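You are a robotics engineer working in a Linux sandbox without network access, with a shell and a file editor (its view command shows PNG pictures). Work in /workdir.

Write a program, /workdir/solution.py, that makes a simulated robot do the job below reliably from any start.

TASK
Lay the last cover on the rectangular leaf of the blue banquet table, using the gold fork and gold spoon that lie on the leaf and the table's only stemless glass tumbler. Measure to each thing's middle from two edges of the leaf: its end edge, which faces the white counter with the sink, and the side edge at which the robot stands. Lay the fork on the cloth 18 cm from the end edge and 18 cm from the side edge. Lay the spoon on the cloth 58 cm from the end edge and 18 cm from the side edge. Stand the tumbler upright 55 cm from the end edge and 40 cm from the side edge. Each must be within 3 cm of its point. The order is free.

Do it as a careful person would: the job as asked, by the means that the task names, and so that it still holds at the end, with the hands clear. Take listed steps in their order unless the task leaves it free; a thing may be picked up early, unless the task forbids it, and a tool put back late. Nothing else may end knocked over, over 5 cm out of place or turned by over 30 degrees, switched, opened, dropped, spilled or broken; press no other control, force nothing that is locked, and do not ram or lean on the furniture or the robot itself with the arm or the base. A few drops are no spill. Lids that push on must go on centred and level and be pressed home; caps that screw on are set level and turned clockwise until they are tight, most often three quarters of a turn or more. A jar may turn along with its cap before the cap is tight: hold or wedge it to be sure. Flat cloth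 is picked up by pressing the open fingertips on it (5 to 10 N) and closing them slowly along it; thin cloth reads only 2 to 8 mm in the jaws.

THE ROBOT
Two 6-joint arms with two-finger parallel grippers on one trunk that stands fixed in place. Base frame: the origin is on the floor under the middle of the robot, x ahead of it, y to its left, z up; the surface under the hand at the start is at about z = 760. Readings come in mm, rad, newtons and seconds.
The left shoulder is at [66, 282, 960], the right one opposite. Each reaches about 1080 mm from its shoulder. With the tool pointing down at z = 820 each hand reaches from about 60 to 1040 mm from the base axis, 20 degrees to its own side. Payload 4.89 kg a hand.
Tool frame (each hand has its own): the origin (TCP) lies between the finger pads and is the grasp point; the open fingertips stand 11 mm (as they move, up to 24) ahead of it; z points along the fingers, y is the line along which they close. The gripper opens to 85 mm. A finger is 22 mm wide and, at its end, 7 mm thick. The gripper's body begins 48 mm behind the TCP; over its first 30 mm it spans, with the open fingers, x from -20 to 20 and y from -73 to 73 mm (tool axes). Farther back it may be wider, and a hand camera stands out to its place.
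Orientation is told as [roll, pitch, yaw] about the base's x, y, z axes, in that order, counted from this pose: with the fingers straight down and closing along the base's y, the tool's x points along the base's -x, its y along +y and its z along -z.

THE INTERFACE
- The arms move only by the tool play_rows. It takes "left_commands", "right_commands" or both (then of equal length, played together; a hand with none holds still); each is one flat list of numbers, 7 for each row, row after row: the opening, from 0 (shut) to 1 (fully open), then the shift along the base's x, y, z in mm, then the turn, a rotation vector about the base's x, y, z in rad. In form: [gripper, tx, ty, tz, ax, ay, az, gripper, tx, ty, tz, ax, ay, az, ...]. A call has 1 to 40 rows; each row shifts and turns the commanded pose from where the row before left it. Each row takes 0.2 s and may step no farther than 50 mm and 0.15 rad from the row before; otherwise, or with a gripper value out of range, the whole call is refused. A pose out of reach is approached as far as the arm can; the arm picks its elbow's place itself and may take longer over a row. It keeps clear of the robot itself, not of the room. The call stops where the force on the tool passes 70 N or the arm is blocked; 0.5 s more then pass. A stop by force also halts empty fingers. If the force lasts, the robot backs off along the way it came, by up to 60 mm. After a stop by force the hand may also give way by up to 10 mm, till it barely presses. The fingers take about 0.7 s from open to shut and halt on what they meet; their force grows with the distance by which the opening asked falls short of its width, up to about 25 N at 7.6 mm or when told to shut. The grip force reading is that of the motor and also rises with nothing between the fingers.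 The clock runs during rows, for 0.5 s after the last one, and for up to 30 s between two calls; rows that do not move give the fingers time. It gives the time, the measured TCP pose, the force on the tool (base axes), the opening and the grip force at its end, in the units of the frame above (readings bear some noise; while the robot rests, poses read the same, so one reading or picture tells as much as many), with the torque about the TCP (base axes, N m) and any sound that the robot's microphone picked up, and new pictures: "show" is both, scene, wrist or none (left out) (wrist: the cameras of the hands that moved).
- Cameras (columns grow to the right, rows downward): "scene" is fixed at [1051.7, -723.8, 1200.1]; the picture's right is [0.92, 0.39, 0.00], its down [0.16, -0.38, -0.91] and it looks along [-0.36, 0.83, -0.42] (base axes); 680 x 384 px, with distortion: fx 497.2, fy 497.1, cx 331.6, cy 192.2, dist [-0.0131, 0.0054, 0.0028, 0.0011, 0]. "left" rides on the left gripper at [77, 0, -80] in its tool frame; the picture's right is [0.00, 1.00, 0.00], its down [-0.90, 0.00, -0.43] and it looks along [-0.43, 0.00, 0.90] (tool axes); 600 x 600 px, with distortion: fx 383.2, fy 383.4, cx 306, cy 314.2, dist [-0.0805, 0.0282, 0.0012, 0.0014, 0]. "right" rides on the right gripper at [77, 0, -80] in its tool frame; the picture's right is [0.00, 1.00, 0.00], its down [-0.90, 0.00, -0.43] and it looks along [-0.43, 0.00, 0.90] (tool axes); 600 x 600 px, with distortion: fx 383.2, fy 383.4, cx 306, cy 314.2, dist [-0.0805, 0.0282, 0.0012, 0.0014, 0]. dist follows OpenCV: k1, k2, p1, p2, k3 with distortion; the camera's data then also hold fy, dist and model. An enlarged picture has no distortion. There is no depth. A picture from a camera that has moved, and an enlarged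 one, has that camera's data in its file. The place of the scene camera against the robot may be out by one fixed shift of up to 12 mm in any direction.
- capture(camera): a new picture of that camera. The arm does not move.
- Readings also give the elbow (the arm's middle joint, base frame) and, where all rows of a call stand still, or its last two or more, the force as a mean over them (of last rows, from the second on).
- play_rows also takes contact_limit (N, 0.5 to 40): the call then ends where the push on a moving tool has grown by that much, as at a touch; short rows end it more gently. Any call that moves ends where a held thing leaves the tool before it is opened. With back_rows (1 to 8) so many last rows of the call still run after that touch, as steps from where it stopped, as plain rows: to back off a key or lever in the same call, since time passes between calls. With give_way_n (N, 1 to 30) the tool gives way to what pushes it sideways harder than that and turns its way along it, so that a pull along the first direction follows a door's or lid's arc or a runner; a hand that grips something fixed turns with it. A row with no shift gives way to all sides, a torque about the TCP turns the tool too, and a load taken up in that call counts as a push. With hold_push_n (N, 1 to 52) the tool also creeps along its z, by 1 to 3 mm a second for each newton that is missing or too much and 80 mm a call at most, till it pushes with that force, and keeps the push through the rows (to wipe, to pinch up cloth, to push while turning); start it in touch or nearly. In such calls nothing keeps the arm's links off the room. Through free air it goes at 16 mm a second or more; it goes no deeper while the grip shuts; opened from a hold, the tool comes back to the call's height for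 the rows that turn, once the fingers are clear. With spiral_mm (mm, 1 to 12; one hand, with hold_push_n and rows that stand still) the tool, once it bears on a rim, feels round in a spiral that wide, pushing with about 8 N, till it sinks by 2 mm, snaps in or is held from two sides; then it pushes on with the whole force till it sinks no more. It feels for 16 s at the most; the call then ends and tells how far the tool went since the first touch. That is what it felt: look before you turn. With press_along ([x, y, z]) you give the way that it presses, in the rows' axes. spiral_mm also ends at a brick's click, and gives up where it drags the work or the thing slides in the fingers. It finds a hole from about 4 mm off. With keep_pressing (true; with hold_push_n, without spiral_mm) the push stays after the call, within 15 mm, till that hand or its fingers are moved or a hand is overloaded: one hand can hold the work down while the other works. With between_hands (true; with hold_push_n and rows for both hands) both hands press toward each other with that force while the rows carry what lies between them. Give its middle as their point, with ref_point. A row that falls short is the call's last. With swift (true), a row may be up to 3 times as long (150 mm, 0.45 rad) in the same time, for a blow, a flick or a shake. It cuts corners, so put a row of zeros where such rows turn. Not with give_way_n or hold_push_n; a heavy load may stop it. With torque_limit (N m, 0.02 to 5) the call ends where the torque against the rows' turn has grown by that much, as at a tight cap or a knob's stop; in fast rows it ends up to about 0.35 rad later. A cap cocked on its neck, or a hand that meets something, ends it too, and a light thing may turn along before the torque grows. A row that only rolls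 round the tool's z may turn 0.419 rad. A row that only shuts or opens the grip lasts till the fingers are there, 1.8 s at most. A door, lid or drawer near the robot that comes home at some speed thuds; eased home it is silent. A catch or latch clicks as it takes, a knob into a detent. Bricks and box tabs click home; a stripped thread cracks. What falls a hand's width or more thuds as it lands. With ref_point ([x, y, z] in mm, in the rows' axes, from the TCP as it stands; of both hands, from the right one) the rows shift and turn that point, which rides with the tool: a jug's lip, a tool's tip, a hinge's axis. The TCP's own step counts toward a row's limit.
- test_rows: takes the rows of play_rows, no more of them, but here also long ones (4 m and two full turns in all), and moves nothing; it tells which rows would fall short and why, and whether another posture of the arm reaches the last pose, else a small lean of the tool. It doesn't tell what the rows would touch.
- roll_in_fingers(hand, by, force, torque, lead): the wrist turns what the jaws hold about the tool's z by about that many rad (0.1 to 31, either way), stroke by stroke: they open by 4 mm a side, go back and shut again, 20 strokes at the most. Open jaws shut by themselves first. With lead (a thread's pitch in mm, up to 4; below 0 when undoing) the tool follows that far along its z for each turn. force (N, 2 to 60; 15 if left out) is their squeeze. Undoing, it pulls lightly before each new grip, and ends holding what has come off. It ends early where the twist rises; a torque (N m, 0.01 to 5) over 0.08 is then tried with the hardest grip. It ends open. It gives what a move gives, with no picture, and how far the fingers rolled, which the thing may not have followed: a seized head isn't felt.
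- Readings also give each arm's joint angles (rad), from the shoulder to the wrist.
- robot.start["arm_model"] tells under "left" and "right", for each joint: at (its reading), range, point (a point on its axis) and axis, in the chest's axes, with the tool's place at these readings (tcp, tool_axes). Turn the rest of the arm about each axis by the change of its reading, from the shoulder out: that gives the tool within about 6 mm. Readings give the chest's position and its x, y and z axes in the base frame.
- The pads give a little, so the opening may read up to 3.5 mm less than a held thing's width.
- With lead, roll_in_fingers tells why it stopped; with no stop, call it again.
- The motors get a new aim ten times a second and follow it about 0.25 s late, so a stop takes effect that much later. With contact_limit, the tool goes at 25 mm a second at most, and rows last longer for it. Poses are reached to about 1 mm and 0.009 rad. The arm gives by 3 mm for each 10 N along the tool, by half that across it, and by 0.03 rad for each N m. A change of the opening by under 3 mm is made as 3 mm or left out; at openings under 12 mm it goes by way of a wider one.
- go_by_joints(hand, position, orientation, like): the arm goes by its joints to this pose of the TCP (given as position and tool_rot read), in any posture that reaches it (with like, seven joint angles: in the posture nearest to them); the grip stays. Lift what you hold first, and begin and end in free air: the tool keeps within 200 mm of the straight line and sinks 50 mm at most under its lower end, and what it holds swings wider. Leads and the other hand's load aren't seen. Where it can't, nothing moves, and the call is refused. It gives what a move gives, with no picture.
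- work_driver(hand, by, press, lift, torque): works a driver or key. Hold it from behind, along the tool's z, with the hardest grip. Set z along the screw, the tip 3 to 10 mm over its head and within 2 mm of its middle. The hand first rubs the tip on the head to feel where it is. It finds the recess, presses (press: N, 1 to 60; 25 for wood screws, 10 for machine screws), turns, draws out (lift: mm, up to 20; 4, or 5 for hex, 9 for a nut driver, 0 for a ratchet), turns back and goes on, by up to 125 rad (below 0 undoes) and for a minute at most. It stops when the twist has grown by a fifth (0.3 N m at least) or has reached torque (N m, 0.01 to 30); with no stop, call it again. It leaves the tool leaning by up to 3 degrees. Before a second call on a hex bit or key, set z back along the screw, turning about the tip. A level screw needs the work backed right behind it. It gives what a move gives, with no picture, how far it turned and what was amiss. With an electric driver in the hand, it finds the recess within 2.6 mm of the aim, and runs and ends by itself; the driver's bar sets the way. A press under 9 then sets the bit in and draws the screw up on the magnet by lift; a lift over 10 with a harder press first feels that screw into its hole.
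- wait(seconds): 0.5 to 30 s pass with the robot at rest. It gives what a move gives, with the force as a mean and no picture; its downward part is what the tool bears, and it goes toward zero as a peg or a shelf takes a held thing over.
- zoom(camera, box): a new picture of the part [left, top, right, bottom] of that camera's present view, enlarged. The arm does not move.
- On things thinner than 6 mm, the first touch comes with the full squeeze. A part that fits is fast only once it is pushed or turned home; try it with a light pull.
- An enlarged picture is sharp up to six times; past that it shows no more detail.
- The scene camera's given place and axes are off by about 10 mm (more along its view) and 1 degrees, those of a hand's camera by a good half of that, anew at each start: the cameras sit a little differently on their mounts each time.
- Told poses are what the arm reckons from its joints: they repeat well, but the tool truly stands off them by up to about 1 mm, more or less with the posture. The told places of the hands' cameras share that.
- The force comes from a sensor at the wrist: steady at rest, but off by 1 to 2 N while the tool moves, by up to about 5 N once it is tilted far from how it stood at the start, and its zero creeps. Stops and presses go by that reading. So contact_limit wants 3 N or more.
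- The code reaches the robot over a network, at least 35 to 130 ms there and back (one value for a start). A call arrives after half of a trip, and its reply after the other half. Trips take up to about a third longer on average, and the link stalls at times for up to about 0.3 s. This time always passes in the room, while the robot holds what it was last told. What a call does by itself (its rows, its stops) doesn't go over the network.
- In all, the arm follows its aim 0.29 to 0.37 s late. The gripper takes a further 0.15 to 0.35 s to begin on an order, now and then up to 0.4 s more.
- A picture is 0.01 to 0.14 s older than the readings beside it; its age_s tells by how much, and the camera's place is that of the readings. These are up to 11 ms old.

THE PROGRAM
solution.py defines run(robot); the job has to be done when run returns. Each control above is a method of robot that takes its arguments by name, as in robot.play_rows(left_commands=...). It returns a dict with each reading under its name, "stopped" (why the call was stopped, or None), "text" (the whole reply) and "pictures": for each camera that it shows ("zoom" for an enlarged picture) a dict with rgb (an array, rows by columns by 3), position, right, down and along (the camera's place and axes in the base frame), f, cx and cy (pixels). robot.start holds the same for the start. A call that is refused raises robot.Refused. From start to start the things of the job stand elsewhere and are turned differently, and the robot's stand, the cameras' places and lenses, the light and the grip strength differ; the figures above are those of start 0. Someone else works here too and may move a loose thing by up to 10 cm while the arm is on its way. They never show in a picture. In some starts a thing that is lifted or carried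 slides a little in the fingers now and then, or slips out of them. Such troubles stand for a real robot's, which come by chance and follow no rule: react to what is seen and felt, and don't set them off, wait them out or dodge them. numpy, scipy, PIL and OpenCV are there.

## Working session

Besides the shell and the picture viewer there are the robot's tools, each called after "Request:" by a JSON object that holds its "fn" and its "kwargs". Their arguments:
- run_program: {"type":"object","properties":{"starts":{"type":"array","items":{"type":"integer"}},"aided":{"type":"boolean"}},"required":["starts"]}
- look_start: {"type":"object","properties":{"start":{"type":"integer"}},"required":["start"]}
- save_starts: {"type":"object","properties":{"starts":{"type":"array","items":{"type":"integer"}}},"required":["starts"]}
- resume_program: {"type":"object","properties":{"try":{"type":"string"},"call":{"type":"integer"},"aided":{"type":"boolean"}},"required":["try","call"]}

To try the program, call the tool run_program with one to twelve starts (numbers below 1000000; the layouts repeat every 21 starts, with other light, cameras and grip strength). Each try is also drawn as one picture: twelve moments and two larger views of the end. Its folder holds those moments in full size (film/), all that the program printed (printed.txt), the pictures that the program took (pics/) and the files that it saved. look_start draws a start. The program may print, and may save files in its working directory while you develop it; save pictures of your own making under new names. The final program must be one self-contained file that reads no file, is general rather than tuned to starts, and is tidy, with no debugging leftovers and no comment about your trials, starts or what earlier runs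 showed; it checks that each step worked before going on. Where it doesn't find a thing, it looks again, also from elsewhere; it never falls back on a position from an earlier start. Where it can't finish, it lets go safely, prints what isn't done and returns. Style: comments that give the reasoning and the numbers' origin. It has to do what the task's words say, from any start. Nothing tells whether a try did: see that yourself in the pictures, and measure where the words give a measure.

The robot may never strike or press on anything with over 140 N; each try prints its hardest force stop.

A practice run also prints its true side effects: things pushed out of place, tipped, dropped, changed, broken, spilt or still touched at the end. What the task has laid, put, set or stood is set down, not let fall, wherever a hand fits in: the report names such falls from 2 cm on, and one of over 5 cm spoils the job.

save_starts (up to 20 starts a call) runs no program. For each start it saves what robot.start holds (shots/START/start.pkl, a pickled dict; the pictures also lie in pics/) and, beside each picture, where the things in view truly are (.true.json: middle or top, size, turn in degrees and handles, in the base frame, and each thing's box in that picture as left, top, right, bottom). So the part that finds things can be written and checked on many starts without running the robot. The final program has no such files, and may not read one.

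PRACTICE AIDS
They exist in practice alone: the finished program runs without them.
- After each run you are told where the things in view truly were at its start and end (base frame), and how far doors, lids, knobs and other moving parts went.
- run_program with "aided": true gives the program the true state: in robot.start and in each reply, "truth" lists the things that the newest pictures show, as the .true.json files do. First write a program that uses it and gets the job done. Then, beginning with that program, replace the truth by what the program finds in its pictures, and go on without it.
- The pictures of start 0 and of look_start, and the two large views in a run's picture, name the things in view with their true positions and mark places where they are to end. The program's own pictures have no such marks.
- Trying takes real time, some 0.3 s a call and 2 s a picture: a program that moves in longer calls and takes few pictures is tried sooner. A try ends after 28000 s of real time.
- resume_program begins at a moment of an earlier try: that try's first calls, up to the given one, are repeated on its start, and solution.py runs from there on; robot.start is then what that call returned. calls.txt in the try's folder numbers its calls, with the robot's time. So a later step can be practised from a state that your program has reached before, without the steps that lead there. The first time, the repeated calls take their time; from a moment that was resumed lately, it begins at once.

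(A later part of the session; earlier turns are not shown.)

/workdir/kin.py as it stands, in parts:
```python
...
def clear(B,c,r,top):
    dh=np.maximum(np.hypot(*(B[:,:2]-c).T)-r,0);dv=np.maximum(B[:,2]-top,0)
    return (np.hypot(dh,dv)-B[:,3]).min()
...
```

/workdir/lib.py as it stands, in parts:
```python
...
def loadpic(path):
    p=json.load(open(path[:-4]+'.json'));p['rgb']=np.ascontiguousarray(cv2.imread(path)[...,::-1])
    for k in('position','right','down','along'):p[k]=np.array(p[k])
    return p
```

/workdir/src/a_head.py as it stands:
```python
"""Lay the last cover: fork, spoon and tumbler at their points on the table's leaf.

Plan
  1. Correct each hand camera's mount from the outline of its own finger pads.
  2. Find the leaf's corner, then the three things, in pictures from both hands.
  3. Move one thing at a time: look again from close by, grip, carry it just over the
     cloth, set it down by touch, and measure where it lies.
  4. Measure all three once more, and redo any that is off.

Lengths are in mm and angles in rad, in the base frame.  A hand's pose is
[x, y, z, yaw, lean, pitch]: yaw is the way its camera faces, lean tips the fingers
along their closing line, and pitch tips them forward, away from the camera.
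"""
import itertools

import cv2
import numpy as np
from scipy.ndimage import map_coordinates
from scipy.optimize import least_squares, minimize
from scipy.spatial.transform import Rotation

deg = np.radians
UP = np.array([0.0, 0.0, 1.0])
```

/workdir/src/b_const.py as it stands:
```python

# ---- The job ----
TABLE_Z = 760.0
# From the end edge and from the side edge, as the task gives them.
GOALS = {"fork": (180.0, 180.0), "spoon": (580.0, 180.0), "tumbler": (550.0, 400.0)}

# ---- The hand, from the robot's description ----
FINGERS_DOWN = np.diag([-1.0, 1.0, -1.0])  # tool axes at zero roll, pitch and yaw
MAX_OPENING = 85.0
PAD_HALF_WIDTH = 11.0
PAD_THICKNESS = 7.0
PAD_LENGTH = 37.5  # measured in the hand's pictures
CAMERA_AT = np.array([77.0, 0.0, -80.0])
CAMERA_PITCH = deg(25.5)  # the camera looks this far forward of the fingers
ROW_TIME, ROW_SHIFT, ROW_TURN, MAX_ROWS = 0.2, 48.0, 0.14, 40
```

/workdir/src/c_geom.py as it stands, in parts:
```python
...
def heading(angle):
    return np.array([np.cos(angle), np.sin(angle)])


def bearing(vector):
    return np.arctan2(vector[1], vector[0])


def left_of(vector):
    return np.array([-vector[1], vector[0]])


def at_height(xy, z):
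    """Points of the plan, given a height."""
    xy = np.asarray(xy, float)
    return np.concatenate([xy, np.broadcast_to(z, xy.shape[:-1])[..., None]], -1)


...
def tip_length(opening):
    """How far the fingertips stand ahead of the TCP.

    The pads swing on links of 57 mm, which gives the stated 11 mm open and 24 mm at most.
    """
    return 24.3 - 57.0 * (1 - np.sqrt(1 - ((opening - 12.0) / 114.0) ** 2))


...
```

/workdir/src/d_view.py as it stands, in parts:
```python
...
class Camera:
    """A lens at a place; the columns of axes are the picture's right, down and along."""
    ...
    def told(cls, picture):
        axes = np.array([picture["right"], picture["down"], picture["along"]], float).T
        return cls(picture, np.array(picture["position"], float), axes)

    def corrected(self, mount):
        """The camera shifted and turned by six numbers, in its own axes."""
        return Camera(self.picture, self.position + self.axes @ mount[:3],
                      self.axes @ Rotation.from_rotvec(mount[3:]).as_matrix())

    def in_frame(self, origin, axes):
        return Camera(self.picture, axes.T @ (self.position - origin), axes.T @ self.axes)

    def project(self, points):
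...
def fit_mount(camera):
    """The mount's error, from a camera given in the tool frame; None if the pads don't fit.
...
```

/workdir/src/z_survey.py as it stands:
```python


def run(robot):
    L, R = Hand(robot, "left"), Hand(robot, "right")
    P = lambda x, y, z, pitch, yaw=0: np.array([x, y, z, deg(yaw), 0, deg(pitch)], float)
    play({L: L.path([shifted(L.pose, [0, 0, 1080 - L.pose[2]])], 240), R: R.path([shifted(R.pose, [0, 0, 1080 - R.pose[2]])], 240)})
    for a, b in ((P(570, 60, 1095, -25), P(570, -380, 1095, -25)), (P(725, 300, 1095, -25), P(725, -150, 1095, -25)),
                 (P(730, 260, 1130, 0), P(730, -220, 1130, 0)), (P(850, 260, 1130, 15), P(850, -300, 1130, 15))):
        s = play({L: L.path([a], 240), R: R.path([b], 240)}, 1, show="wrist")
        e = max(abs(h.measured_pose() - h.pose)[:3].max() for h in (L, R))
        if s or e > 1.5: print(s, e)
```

View /workdir/tmp/a.png

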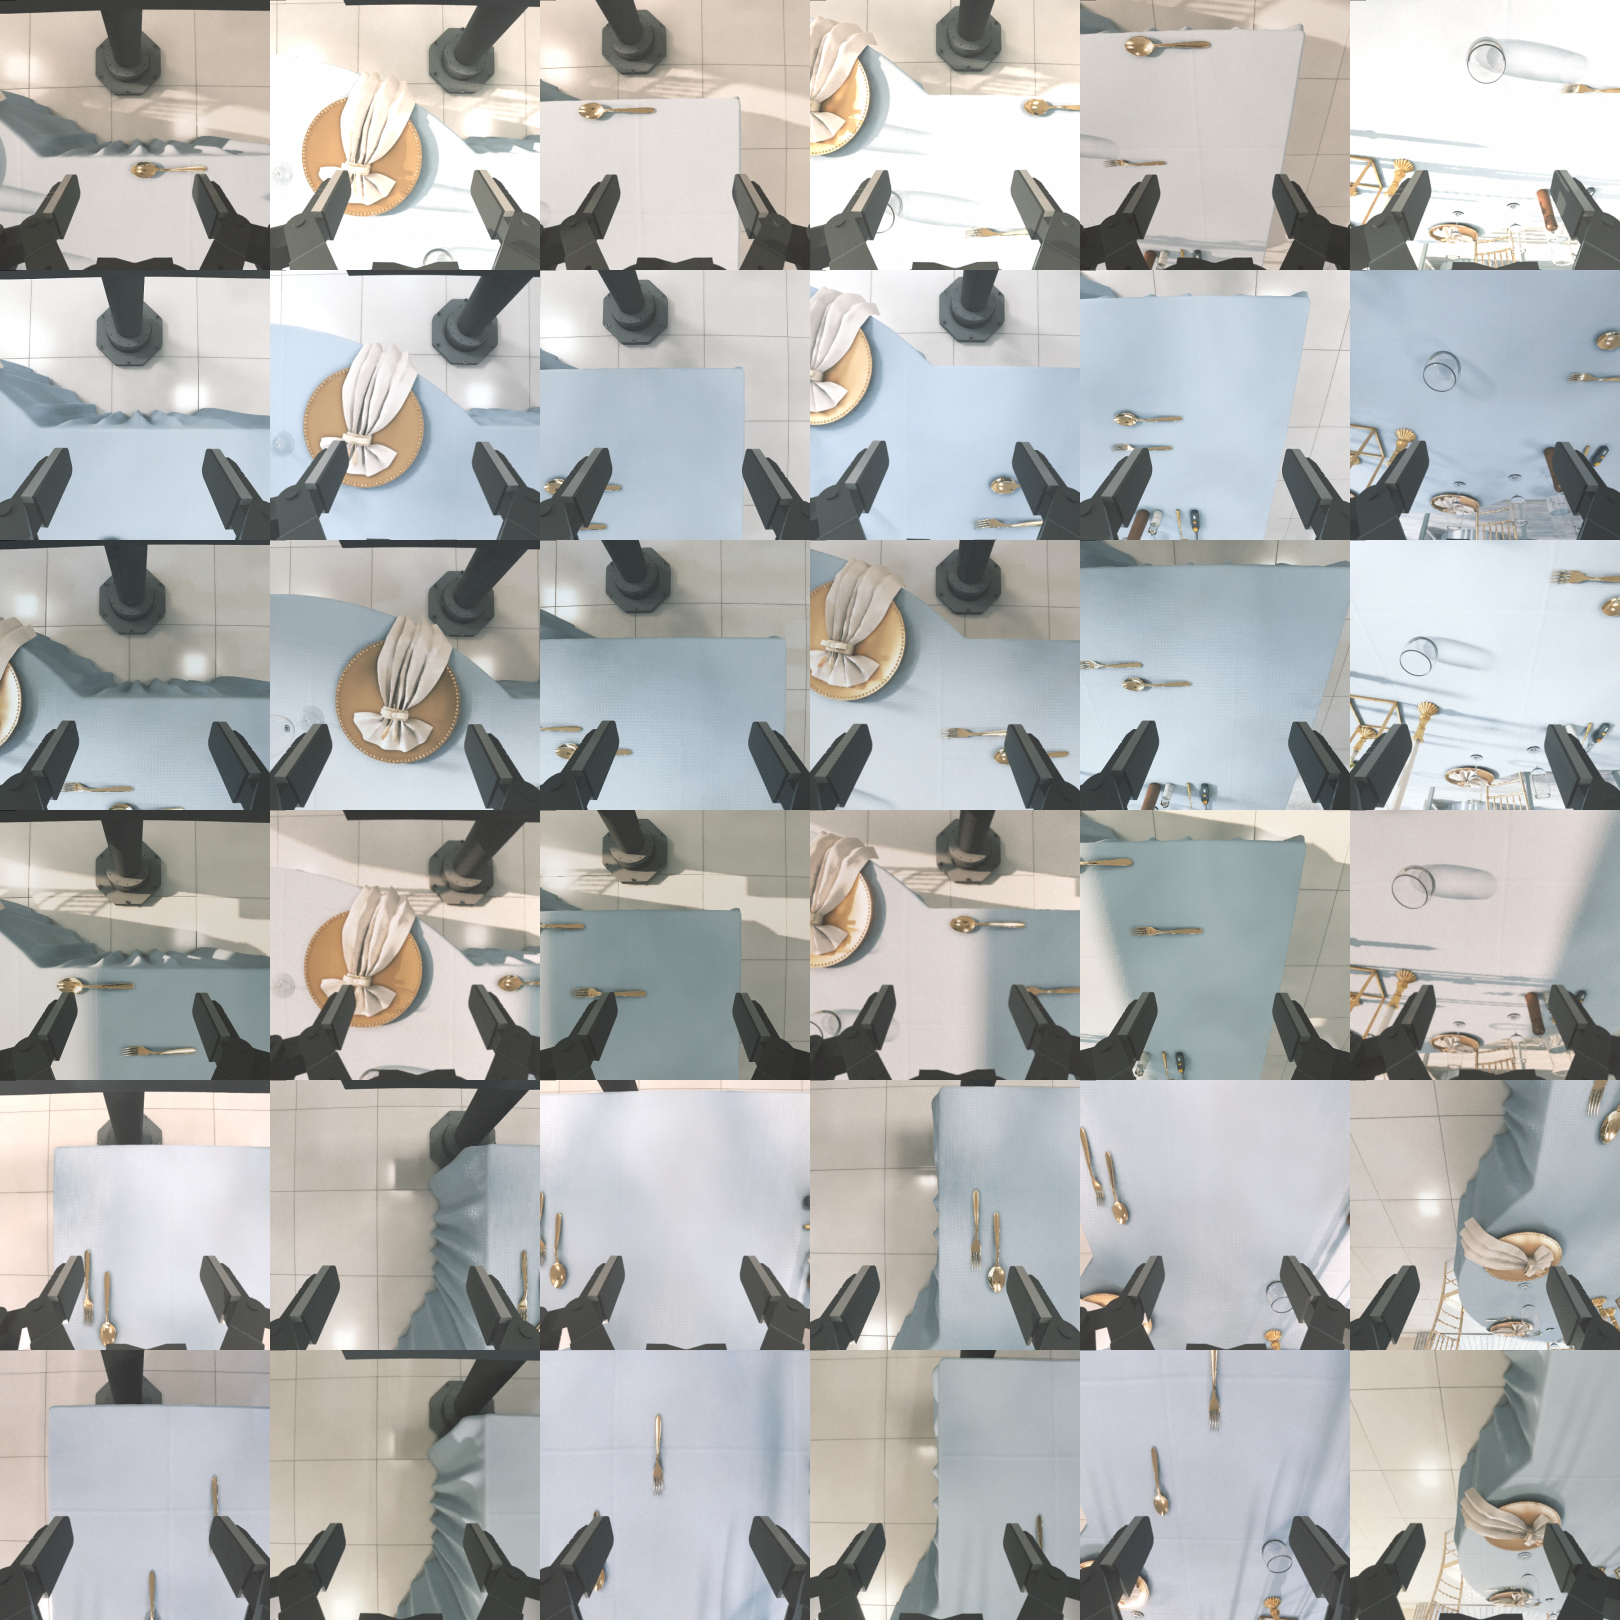

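```bash
cd /workdir; cat >> src/d_view.py <<'E'


class Grid:
    """A rectangle of the plan in square cells: rows run along y, columns along x."""

    def __init__(self, low, high, cell):
        self.low, self.cell = np.asarray(low, float), cell
        self.points = np.stack(np.meshgrid(np.arange(low[0], high[0], cell),
                                           np.arange(low[1], high[1], cell)), -1)

    def sample(self, image, xy):
        return sample(image, (xy - self.low) / self.cell)


class View:
    """A picture from a hand's camera, with the mount corrected and the fingers masked."""

    def __init__(self, hand, picture):
        self.camera = Camera.told(picture).corrected(hand.mount)
        self.rgb = picture["rgb"].astype(np.float32)
        height, width = self.rgb.shape[:2]
        self.clear = np.full((height, width), 255, np.uint8)
        on_tool = self.camera.in_frame(np.array(hand.read("position")), hand.measured_axes())
        half, tip = hand.read("opening") / 2, tip_length(hand.read("opening"))
        finger = np.array([(13, half - 1, tip + 2), (13, half + 9, tip + 2), (-13, half - 1, tip),
                           (9, half + 16, tip - 6), (-13, half - 2, tip - 40)])
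        knuckle = np.array([(15, half + 17, tip - 28), (15, half + 48, tip - 38)])
        for side in (-1, 1):
            front = on_tool.project(finger * [1, side, 1])
            back = on_tool.project(knuckle * [1, side, 1])
            foot = (front[-1, 0] - side * 25, height)
            for part in (np.vstack([front, foot, back[0]]),
                         np.vstack([back, foot, (width / 2 + side * width, height + 150)])):
                cv2.fillConvexPoly(self.clear, cv2.convexHull(part.astype(np.int32)), 0)
        palm = on_tool.project(np.array([-17.0, 0.0, -46.0]))
        self.clear[int(palm[1]):] = 0

    def plan(self, grid, z):
        """The picture laid on the level plane at z, and where it shows that plane."""
        pixels = self.camera.project(at_height(grid.points, z)).astype(np.float32)
        image = cv2.remap(self.rgb, pixels, None, cv2.INTER_LINEAR, borderMode=cv2.BORDER_REPLICATE)
        seen = cv2.remap(self.clear, pixels, None, cv2.INTER_NEAREST) > 0
        # Beyond 62 degrees from straight down, things are too foreshortened to measure.
        reach = np.tan(deg(62)) * (self.camera.position[2] - z)
        return image, seen & (np.linalg.norm(grid.points - self.camera.position[:2], axis=2) < reach)

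    def onto(self, points, z):
        """Where points appear in the plan at height z."""
        eye = self.camera.position
        return eye[:2] + (points[..., :2] - eye[:2]) * (eye[2] - z) / (eye[2] - points[..., 2:])


def warmth(image):
    """Red over blue, whatever the brightness: the cloth is lowest, the floor higher, gold highest."""
    return (image[..., 0] - image[..., 2]) / (image.mean(2) + 20)


def merged(maps):
    """The mean of several plans, each with NaN where it shows nothing."""
    maps = np.array(maps)
    return (np.nansum(maps, 0) / np.maximum(np.isfinite(maps).sum(0), 1)).astype(np.float32)


def peaks(score, count, apart):
    """The (row, column) of the highest points of a map, at least so many cells apart."""
    score, found = score.copy(), []
    for _ in range(count):
        row, column = np.unravel_index(score.argmax(), score.shape)
        found.append((row, column))
        cv2.circle(score, (int(column), int(row)), apart, -1.0, -1)
    return found
E
cat > src/f_leaf.py <<'E'


# ======================================================================================
# Finding the leaf
# ======================================================================================

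class Leaf:
    """The leaf's corner, from which the task measures.

    Seen from above, the end edge leaves that corner a quarter turn to the left of the side
    edge.  That holds wherever round the corner the robot stands.
    """

    def __init__(self, corner, angle):
        self.corner, self.angle = corner, angle
        self.axes = np.array([heading(angle), left_of(heading(angle))])

    def point(self, from_end, from_side):
        return self.corner + np.array([from_end, from_side]) @ self.axes

    def measure(self, xy):
        return (xy - self.corner) @ self.axes.T


def brink_points(view):
    """Places where the cloth ends sharply against the warmer floor, and their outward normals.

    Only edges that face away from the camera count: from there the hanging cloth is hidden
    and the outline is the top's own.  The borders of sunlight are too soft to pass.
    """
    grid = Grid(view.camera.position[:2] - 600, view.camera.position[:2] + 600, 1.5)
    image, seen = view.plan(grid, TABLE_Z)
    tone = cv2.GaussianBlur(warmth(image), (0, 0), 1.2)
    tone[cv2.erode(seen.astype(np.uint8), np.ones((7, 7))) == 0] = np.nan
    slope = np.stack(np.gradient(tone, grid.cell)[::-1], -1)
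    steepness = np.nan_to_num(np.linalg.norm(slope, axis=2))
    steep = steepness > 0.006
    points, normals = grid.points[steep], slope[steep] / steepness[steep, None]
    keep = ((points - view.camera.position[:2]) * normals).sum(1) > (
        np.tan(deg(8)) * (view.camera.position[2] - TABLE_Z))
    for side in (-1, 1):
        keep &= steepness[steep] >= grid.sample(steepness, points + side * grid.cell * normals)
    # A step, not a line: tile joints and cutlery have the same ground on both sides.
    for gap in (8, 20):
        keep &= (grid.sample(tone, points + gap * normals)
                 - grid.sample(tone, points - gap * normals)) > 0.03
    return points[keep], normals[keep]


def find_leaf(views):
    """The leaf, from the best pair of square edges that end in one corner; else None."""
    points, normals = map(np.concatenate, zip(*[brink_points(view) for view in views]))

    def facing(angle):
        return points[normals @ heading(angle) > np.cos(deg(20))]

    def lines(angle):
        """Offsets of the three fullest lines with this outward normal."""
        counts = np.histogram(facing(angle) @ heading(angle), np.arange(-1500, 1501, 2))[0]
        counts = cv2.GaussianBlur(counts[None].astype(np.float32), (0, 0), 1.5)
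        return [2 * column - 1499 for _, column in peaks(counts, 3, 10)]

    def on_edge(leaf, edge):
        """Points on the side edge (0) or the end edge (1), and how far from the corner."""
        near = facing(bearing(-leaf.axes[1 - edge]))
        local = leaf.measure(near)
        close = abs(local[:, 1 - edge]) < 6
        return near[close], local[close, edge]

    def seen_lengths(leaf):
        """How much of each edge shows, less what runs on past the corner, in mm."""
        lengths = []
        for edge in (0, 1):
            counts = np.histogram(on_edge(leaf, edge)[1], np.arange(-200, EDGE_SPAN + 1, 10))[0]
            lengths.append(10 * ((counts[20:] > 2).sum() - 2 * (counts[:18] > 2).sum()))
        return lengths

    # The table lies ahead of the robot, so the corner opens away from it.
    guesses = [Leaf(-end * heading(angle) - side * left_of(heading(angle)), angle)
               for angle in deg(np.arange(-135, 45, 1.0))
               for end in lines(angle + np.pi) for side in lines(angle - np.pi / 2)]
    leaf = max(guesses, key=lambda g: np.prod(np.maximum(seen_lengths(g), 0)))
    if min(seen_lengths(leaf)) < 200:
        return None
    for _ in range(2):
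        side, end = (near[(along > 20) & (along < EDGE_SPAN)]
                     for near, along in (on_edge(leaf, 0), on_edge(leaf, 1)))

        def misses(x):
            trial = Leaf(x[:2], x[2])
            return np.r_[trial.measure(side)[:, 1], trial.measure(end)[:, 0]]

        x = least_squares(misses, [*leaf.corner, leaf.angle], loss="soft_l1").x
        leaf = Leaf(x[:2], x[2])
    return Leaf(leaf.point(*CLOTH_OVERHANG), leaf.angle)
E
cat >> src/b_const.py <<'E'

EDGE_SPAN = 600
CLOTH_OVERHANG = (0.0, 0.0)
E
cat > build.sh <<'E'
cat src/a_head.py src/b_const.py src/c_geom.py src/d_view.py src/e_hand.py src/f_leaf.py src/g_things.py ${1:-src/h_job.py} > solution.py
E
touch src/g_things.py; sh build.sh src/z_survey.py
cat > off.py <<'E'
import glob,time,numpy as np,cv2,pickle,os
import solution as S
from lib import load,truth,loadpic
from kin import leaf as trueleaf
from scipy.spatial.transform import Rotation as Rot
NOM=np.array([[0,1,0],[-.9027,0,-.4302],[-.4302,0,.9027]]).T
class FakeHand:
    def __init__(s,p,mount,opening=85.):
        c=S.Camera.told(p);s.R=c.axes@NOM.T;s.p=c.position-s.R@[77,0,-80.8];s.mount=mount;s.o=opening
    def read(s,n): return s.p if n=='position' else s.o
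    def measured_axes(s): return s.R
def mounts(d):
    M={}
    for h in('left','right'):
        p=loadpic(f'{d}/pics/000_{h}.png');f=FakeHand(p,None)
        M[h]=S.fit_mount(S.Camera.told(p).in_frame(f.p,f.R))
    return M
def view(f,M,opening=85.):
    p=loadpic(f);v=S.View(FakeHand(p,M['left' if 'left' in f else 'right'],opening),p);v.name=f.split('/')[-1];return v
def views(d):
    M=mounts(d);return [view(f,M) for f in sorted(glob.glob(f'{d}/pics/*.png')) if 'scene' not in f]
np.set_printoptions(precision=1,suppress=True,linewidth=200)
E
cat > t6.py <<'E'
from off import *
for d in sorted(glob.glob('runs/009_*')):
    s=int(d.split('start')[1]);V=views(d);t=time.process_time();L=S.find_leaf(V[2:]);t=time.process_time()-t
    O,ea,eb=trueleaf(s%21);T=S.Leaf(O,S.bearing(ea))
    print(s,T.measure(L.corner),round(np.degrees(L.angle-T.angle),2),round(t,1),end='  ')
    for v in V:
        P,N=S.brink_points(v);q=T.measure(P);c=T.measure(v.camera.position[:2]);h=v.camera.position[2]-760
        for e in(0,1):
            k=(abs(q[:,1-e]+12)<22)&(q[:,e]>0)&(q[:,e]<600)&(N@T.axes[1-e]<-.94)
            if k.sum()>60: print('SE'[e]+f'{np.degrees(np.arctan((c[1-e]+15)/h)):.0f}:{np.median(q[k,1-e]):.0f}({k.sum()})',end=' ')
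    print()
v=V[3];o=v.rgb.astype(np.uint8).copy();o[v.clear==0]=o[v.clear==0]//2+np.array([100,0,0],np.uint8)
M=mounts('runs/007_start1');v=view('runs/007_start1/pics/013_left.png',M,26);o2=v.rgb.astype(np.uint8).copy();o2[v.clear==0]=o2[v.clear==0]//2+np.array([100,0,0],np.uint8)
cv2.imwrite('tmp/a.png',np.hstack([o,o2])[300:,:,::-1])
E
python3 t6.py
```

```text
0 [ -4.3 -15.9] -0.23 0.9  E23:-3(178) S13:-16(236) E21:-3(105) S13:-20(120) E25:-3(237) S9:-21(94) E27:-3(299) 
1 [ -2.2 -17.9] -0.13 0.9  E42:-1(62) S13:-18(284) E28:-2(107) S13:-18(189) S9:-18(197) E31:-2(243) E32:-1(278) 
13 [ -6.6 -15.2] -0.82 0.8  S28:-17(190) E26:-2(305) E25:-4(86) 
19 [ -2.  -19.9] -0.01 0.8  E36:-2(146) S12:-20(284) E22:-2(112) S13:-20(208) S7:-20(142) E26:-2(250) E27:-2(299) 
2 [ -4.7 -19.8] -0.09 0.9  E38:-3(80) S13:-20(272) E23:-5(103) S14:-20(215) S9:-19(228) E26:-4(242) S9:-21(110) E27:-4(294) 
28 [ -3.7 -18.4] -0.09 0.9  S9:-21(190) S28:-18(178) E26:-3(353) E25:-3(74) E39:-3(194) 
3 [ -3.9 -18. ] -0.1 1.0  E31:-4(176) S14:-18(269) E23:-3(159) S13:-20(221) S10:-17(222) E27:-5(343) S8:-21(105) E28:-3(291) 
34 [ -3.8 -18.1] 0.18 0.8  S27:-18(164) E27:-5(348) E26:-2(80) E40:2(87) 
4 [ -2.3 -18.2] -0.0 0.9  S13:-19(301) E33:-3(124) S13:-16(153) S9:-18(229) E36:-3(159) E37:-1(170) 
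5 [ -2.5 -20.6] 0.12 1.0  S13:-20(243) E26:-3(112) S8:-20(101) E30:-4(245) E31:-2(283) 
6 [ -2.9 -16.6] 0.17 0.9  S13:-16(300) E32:-2(144) S14:-19(150) S8:-15(206) E35:-4(242) E36:-5(213) 
7 [ -1.8 -15.2] -0.27 0.9  S26:-16(179) E25:-1(339) E26:-7(76) E39:3(320) 
```

View /workdir/tmp/a.png

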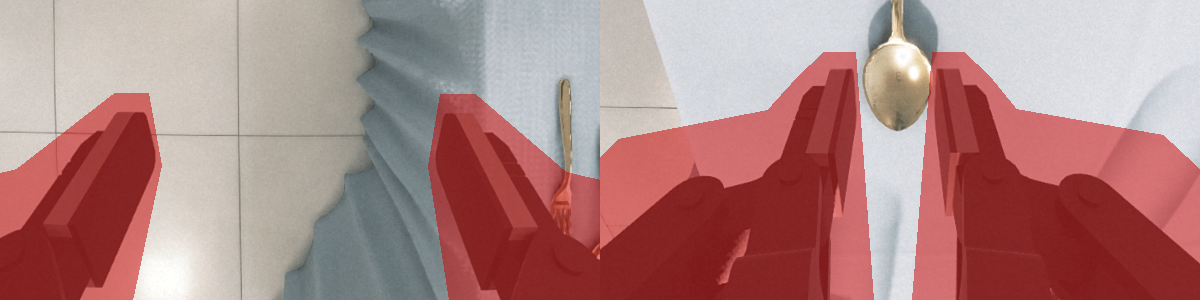

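```bash
cd /workdir && ls && cat build.sh && for f in a_head b_const c_geom d_view; do echo "#### $f"; cat src/$f.py; done
```

```text
build.sh
calib.py
kin.py
lib.py
mont.py
off.py
pics
runs
sheet.py
shots
solution.py
src
start0
t2.py
t3.py
t4.py
t5.py
t6.py
tmp
cat src/a_head.py src/b_const.py src/c_geom.py src/d_view.py src/e_hand.py src/f_leaf.py src/g_things.py ${1:-src/h_job.py} > solution.py
#### a_head
"""Lay the last cover: fork, spoon and tumbler at their points on the table's leaf.

Plan
  1. Correct each hand camera's mount from the outline of its own finger pads.
  2. Find the leaf's corner, then the three things, in pictures from both hands.
  3. Move one thing at a time: look again from close by, grip, carry it just over the
     cloth, set it down by touch, and measure where it lies.
  4. Measure all three once more, and redo any that is off.

Lengths are in mm and angles in rad, in the base frame.  A hand's pose is
[x, y, z, yaw, lean, pitch]: yaw is the way its camera faces, lean tips the fingers
along their closing line, and pitch tips them forward, away from the camera.
"""
import itertools

import cv2
import numpy as np
from scipy.ndimage import map_coordinates
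from scipy.optimize import least_squares, minimize
from scipy.spatial.transform import Rotation

deg = np.radians
UP = np.array([0.0, 0.0, 1.0])
#### b_const

# ---- The job ----
TABLE_Z = 760.0
# From the end edge and from the side edge, as the task gives them.
GOALS = {"fork": (180.0, 180.0), "spoon": (580.0, 180.0), "tumbler": (550.0, 400.0)}

# ---- The hand, from the robot's description ----
FINGERS_DOWN = np.diag([-1.0, 1.0, -1.0])  # tool axes at zero roll, pitch and yaw
MAX_OPENING = 85.0
PAD_HALF_WIDTH = 11.0
PAD_THICKNESS = 7.0
PAD_LENGTH = 37.5  # measured in the hand's pictures
CAMERA_AT = np.array([77.0, 0.0, -80.0])
CAMERA_PITCH = deg(25.5)  # the camera looks this far forward of the fingers
ROW_TIME, ROW_SHIFT, ROW_TURN, MAX_ROWS = 0.2, 48.0, 0.14, 40

EDGE_SPAN = 600
CLOTH_OVERHANG = (0.0, 0.0)
#### c_geom


# ======================================================================================
# Geometry
# ======================================================================================

def wrap(angle):
    return (angle + np.pi) % (2 * np.pi) - np.pi


def heading(angle):
    return np.array([np.cos(angle), np.sin(angle)])


def bearing(vector):
    return np.arctan2(vector[1], vector[0])


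def left_of(vector):
    return np.array([-vector[1], vector[0]])


def at_height(xy, z):
    """Points of the plan, given a height."""
    xy = np.asarray(xy, float)
    return np.concatenate([xy, np.broadcast_to(z, xy.shape[:-1])[..., None]], -1)


def tool_axes(pose):
    yaw, lean, pitch = pose[3:]
    return Rotation.from_euler("ZXY", [yaw, lean, -pitch]).as_matrix() @ FINGERS_DOWN


def shifted(pose, shift):
    return np.r_[pose[:3] + shift, pose[3:]]


def tip_length(opening):
    """How far the fingertips stand ahead of the TCP.

    The pads swing on links of 57 mm, which gives the stated 11 mm open and 24 mm at most.
    """
    return 24.3 - 57.0 * (1 - np.sqrt(1 - ((opening - 12.0) / 114.0) ** 2))


def tip_corners(pose, opening):
    """The four outer corners of the fingertips, relative to the TCP."""
    y = opening / 2 + PAD_THICKNESS
    corners = [(sx * PAD_HALF_WIDTH, sy * y, tip_length(opening))
               for sx in (-1, 1) for sy in (-1, 1)]
    return np.array(corners) @ tool_axes(pose).T
#### d_view


# ======================================================================================
# Pictures
# ======================================================================================

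def sample(image, pixels, outside=np.nan):
    """The image's values at (column, row) positions."""
    return map_coordinates(image, [pixels[..., 1], pixels[..., 0]], order=1, cval=outside)


class Camera:
    """A lens at a place; the columns of axes are the picture's right, down and along."""

    def __init__(self, picture, position, axes):
        self.picture, self.position, self.axes = picture, position, axes

    @classmethod
    def told(cls, picture):
        axes = np.array([picture["right"], picture["down"], picture["along"]], float).T
        return cls(picture, np.array(picture["position"], float), axes)

    def corrected(self, mount):
        """The camera shifted and turned by six numbers, in its own axes."""
        return Camera(self.picture, self.position + self.axes @ mount[:3],
                      self.axes @ Rotation.from_rotvec(mount[3:]).as_matrix())

    def in_frame(self, origin, axes):
        return Camera(self.picture, axes.T @ (self.position - origin), axes.T @ self.axes)

    def project(self, points):
        lens = self.picture
        local = (points - self.position) @ self.axes
        depth = np.maximum(local[..., 2], 1e-3)
        x, y = local[..., 0] / depth, local[..., 1] / depth
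        # The lens polynomial holds only in and near the picture; send the rest far outside.
        lost = x * x + y * y > 2.5
        x, y = np.where(lost, 3.0, x), np.where(lost, 3.0, y)
        k1, k2, p1, p2, k3 = lens.get("dist", np.zeros(5))
        r2 = x * x + y * y
        radial = 1 + r2 * (k1 + r2 * (k2 + r2 * k3))
        u = x * radial + 2 * p1 * x * y + p2 * (r2 + 2 * x * x)
        v = y * radial + p1 * (r2 + 2 * y * y) + 2 * p2 * x * y
        return np.stack([lens["f"] * u + lens["cx"],
                         lens.get("fy", lens["f"]) * v + lens["cy"]], -1)


def pad_outline():
    """Points on the edges of the open pads that the hand's camera sees against the room.

    Returns the points and their edges' directions in the tool frame.  The ends of the
    edges are left out, because the pads' corners are rounded.
    """
    x, y, tip = PAD_HALF_WIDTH, MAX_OPENING / 2, tip_length(MAX_OPENING)
    root = tip - PAD_LENGTH
    edges = [((x, y + 2.5, tip), (x, y + 6, tip), 4),
             ((x - 4, y, tip), (4 - x, y, tip), 8),
             ((-x, y, tip - 4), (-x, y, root + 1), 16),
             ((-x, y + 0.6, root), (-x, y + 2.6, root), 3)]
    points, directions = [], []
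    for (start, end, count), side in itertools.product(edges, (1, -1)):
        start, end = np.multiply(start, (1, side, 1)), np.multiply(end, (1, side, 1))
        points += list(np.linspace(start, end, count))
        directions += [(end - start) / np.linalg.norm(end - start)] * count
    return np.array(points), np.array(directions)


def fit_mount(camera):
    """The mount's error, from a camera given in the tool frame; None if the pads don't fit.

    The told place is out by several mm, more than the open jaws have to spare round the
    tumbler.  At the pads one mm is over three pixels, so they show that error well.
    """
    grey = camera.picture["rgb"].astype(np.float32).mean(2)
    points, directions = pad_outline()
    middles = np.sign(points[:, 1:2]) * [0, MAX_OPENING / 2 + 3, 0] - [0, 0, 8]

    def outline(cam):
        pixels = cam.project(points)
        normals = (cam.project(points + 0.1 * directions) - pixels)[:, ::-1] * [1, -1]
        normals *= np.sign(((pixels - cam.project(middles)) * normals).sum(1))[:, None]
        return pixels, normals / np.linalg.norm(normals, axis=1)[:, None]

    # First the shift alone, on a grid: the pads are darker than whatever lies behind them.
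    across, along = np.arange(-15, 15.1), np.arange(-24, 24.1, 1.5)
    shifts = np.stack(np.meshgrid(across, across, along), -1).reshape(-1, 3)
    pixels = camera.project(points[::2] - (shifts @ camera.axes.T)[:, None])
    step = 3 * outline(camera)[1][::2]
    soft = cv2.GaussianBlur(np.log(grey + 20), (0, 0), 2.5)
    contrast = np.nan_to_num(sample(soft, pixels + step) - sample(soft, pixels - step))
    mount = np.r_[shifts[np.clip(contrast, -0.3, 0.4).mean(1).argmax()], 0, 0, 0]

    # Then all six numbers, on the sharpest step near each point, held by the stated spread.
    spread = np.array([4, 4, 7, 0.007, 0.007, 0.007])
    sharp = cv2.GaussianBlur(grey, (0, 0), 0.8)
    for reach in (6, 3, 2):
        pixels, normals = outline(camera.corrected(mount))
        offsets = np.arange(-reach, reach + 0.01, 0.1)
        scan = pixels[:, None] + offsets[:, None] * normals[:, None]
        step = 0.7 * normals[:, None]
        rise = np.nan_to_num(sample(sharp, scan + step) - sample(sharp, scan - step))
        best = rise.argmax(1)
        seen = (rise.max(1) > 6) & (best > 0) & (best < len(offsets) - 1)
        edge = pixels + offsets[best, None] * normals

        def misses(m):
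            return ((camera.corrected(m).project(points) - edge) * normals).sum(1)[seen]

        mount = least_squares(lambda m: np.r_[misses(m) / 0.5, m / spread], mount,
                              loss="soft_l1", x_scale=spread).x
    return mount if (abs(misses(mount)) < 0.7).sum() > 0.6 * len(points) else None


class Grid:
    """A rectangle of the plan in square cells: rows run along y, columns along x."""

    def __init__(self, low, high, cell):
        self.low, self.cell = np.asarray(low, float), cell
        self.points = np.stack(np.meshgrid(np.arange(low[0], high[0], cell),
                                           np.arange(low[1], high[1], cell)), -1)

    def sample(self, image, xy):
        return sample(image, (xy - self.low) / self.cell)


class View:
    """A picture from a hand's camera, with the mount corrected and the fingers masked."""

    def __init__(self, hand, picture):
        self.camera = Camera.told(picture).corrected(hand.mount)
        self.rgb = picture["rgb"].astype(np.float32)
        height, width = self.rgb.shape[:2]
        self.clear = np.full((height, width), 255, np.uint8)
        on_tool = self.camera.in_frame(np.array(hand.read("position")), hand.measured_axes())
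        half, tip = hand.read("opening") / 2, tip_length(hand.read("opening"))
        finger = np.array([(13, half - 1, tip + 2), (13, half + 9, tip + 2), (-13, half - 1, tip),
                           (9, half + 16, tip - 6), (-13, half - 2, tip - 40)])
        knuckle = np.array([(15, half + 17, tip - 28), (15, half + 48, tip - 38)])
        for side in (-1, 1):
            front = on_tool.project(finger * [1, side, 1])
            back = on_tool.project(knuckle * [1, side, 1])
            foot = (front[-1, 0] - side * 25, height)
            for part in (np.vstack([front, foot, back[0]]),
                         np.vstack([back, foot, (width / 2 + side * width, height + 150)])):
                cv2.fillConvexPoly(self.clear, cv2.convexHull(part.astype(np.int32)), 0)
        palm = on_tool.project(np.array([-17.0, 0.0, -46.0]))
        self.clear[int(palm[1]):] = 0

    def plan(self, grid, z):
        """The picture laid on the level plane at z, and where it shows that plane."""
        pixels = self.camera.project(at_height(grid.points, z)).astype(np.float32)
        image = cv2.remap(self.rgb, pixels, None, cv2.INTER_LINEAR, borderMode=cv2.BORDER_REPLICATE)
        seen = cv2.remap(self.clear, pixels, None, cv2.INTER_NEAREST) > 0
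        # Beyond 62 degrees from straight down, things are too foreshortened to measure.
        reach = np.tan(deg(62)) * (self.camera.position[2] - z)
        return image, seen & (np.linalg.norm(grid.points - self.camera.position[:2], axis=2) < reach)

    def onto(self, points, z):
        """Where points appear in the plan at height z."""
        eye = self.camera.position
        return eye[:2] + (points[..., :2] - eye[:2]) * (eye[2] - z) / (eye[2] - points[..., 2:])


def warmth(image):
    """Red over blue, whatever the brightness: the cloth is lowest, the floor higher, gold highest."""
    return (image[..., 0] - image[..., 2]) / (image.mean(2) + 20)


def merged(maps):
    """The mean of several plans, each with NaN where it shows nothing."""
    maps = np.array(maps)
    return (np.nansum(maps, 0) / np.maximum(np.isfinite(maps).sum(0), 1)).astype(np.float32)


def peaks(score, count, apart):
    """The (row, column) of the highest points of a map, at least so many cells apart."""
    score, found = score.copy(), []
    for _ in range(count):
        row, column = np.unravel_index(score.argmax(), score.shape)
        found.append((row, column))
        cv2.circle(score, (int(column), int(row)), apart, -1.0, -1)
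    return found
```

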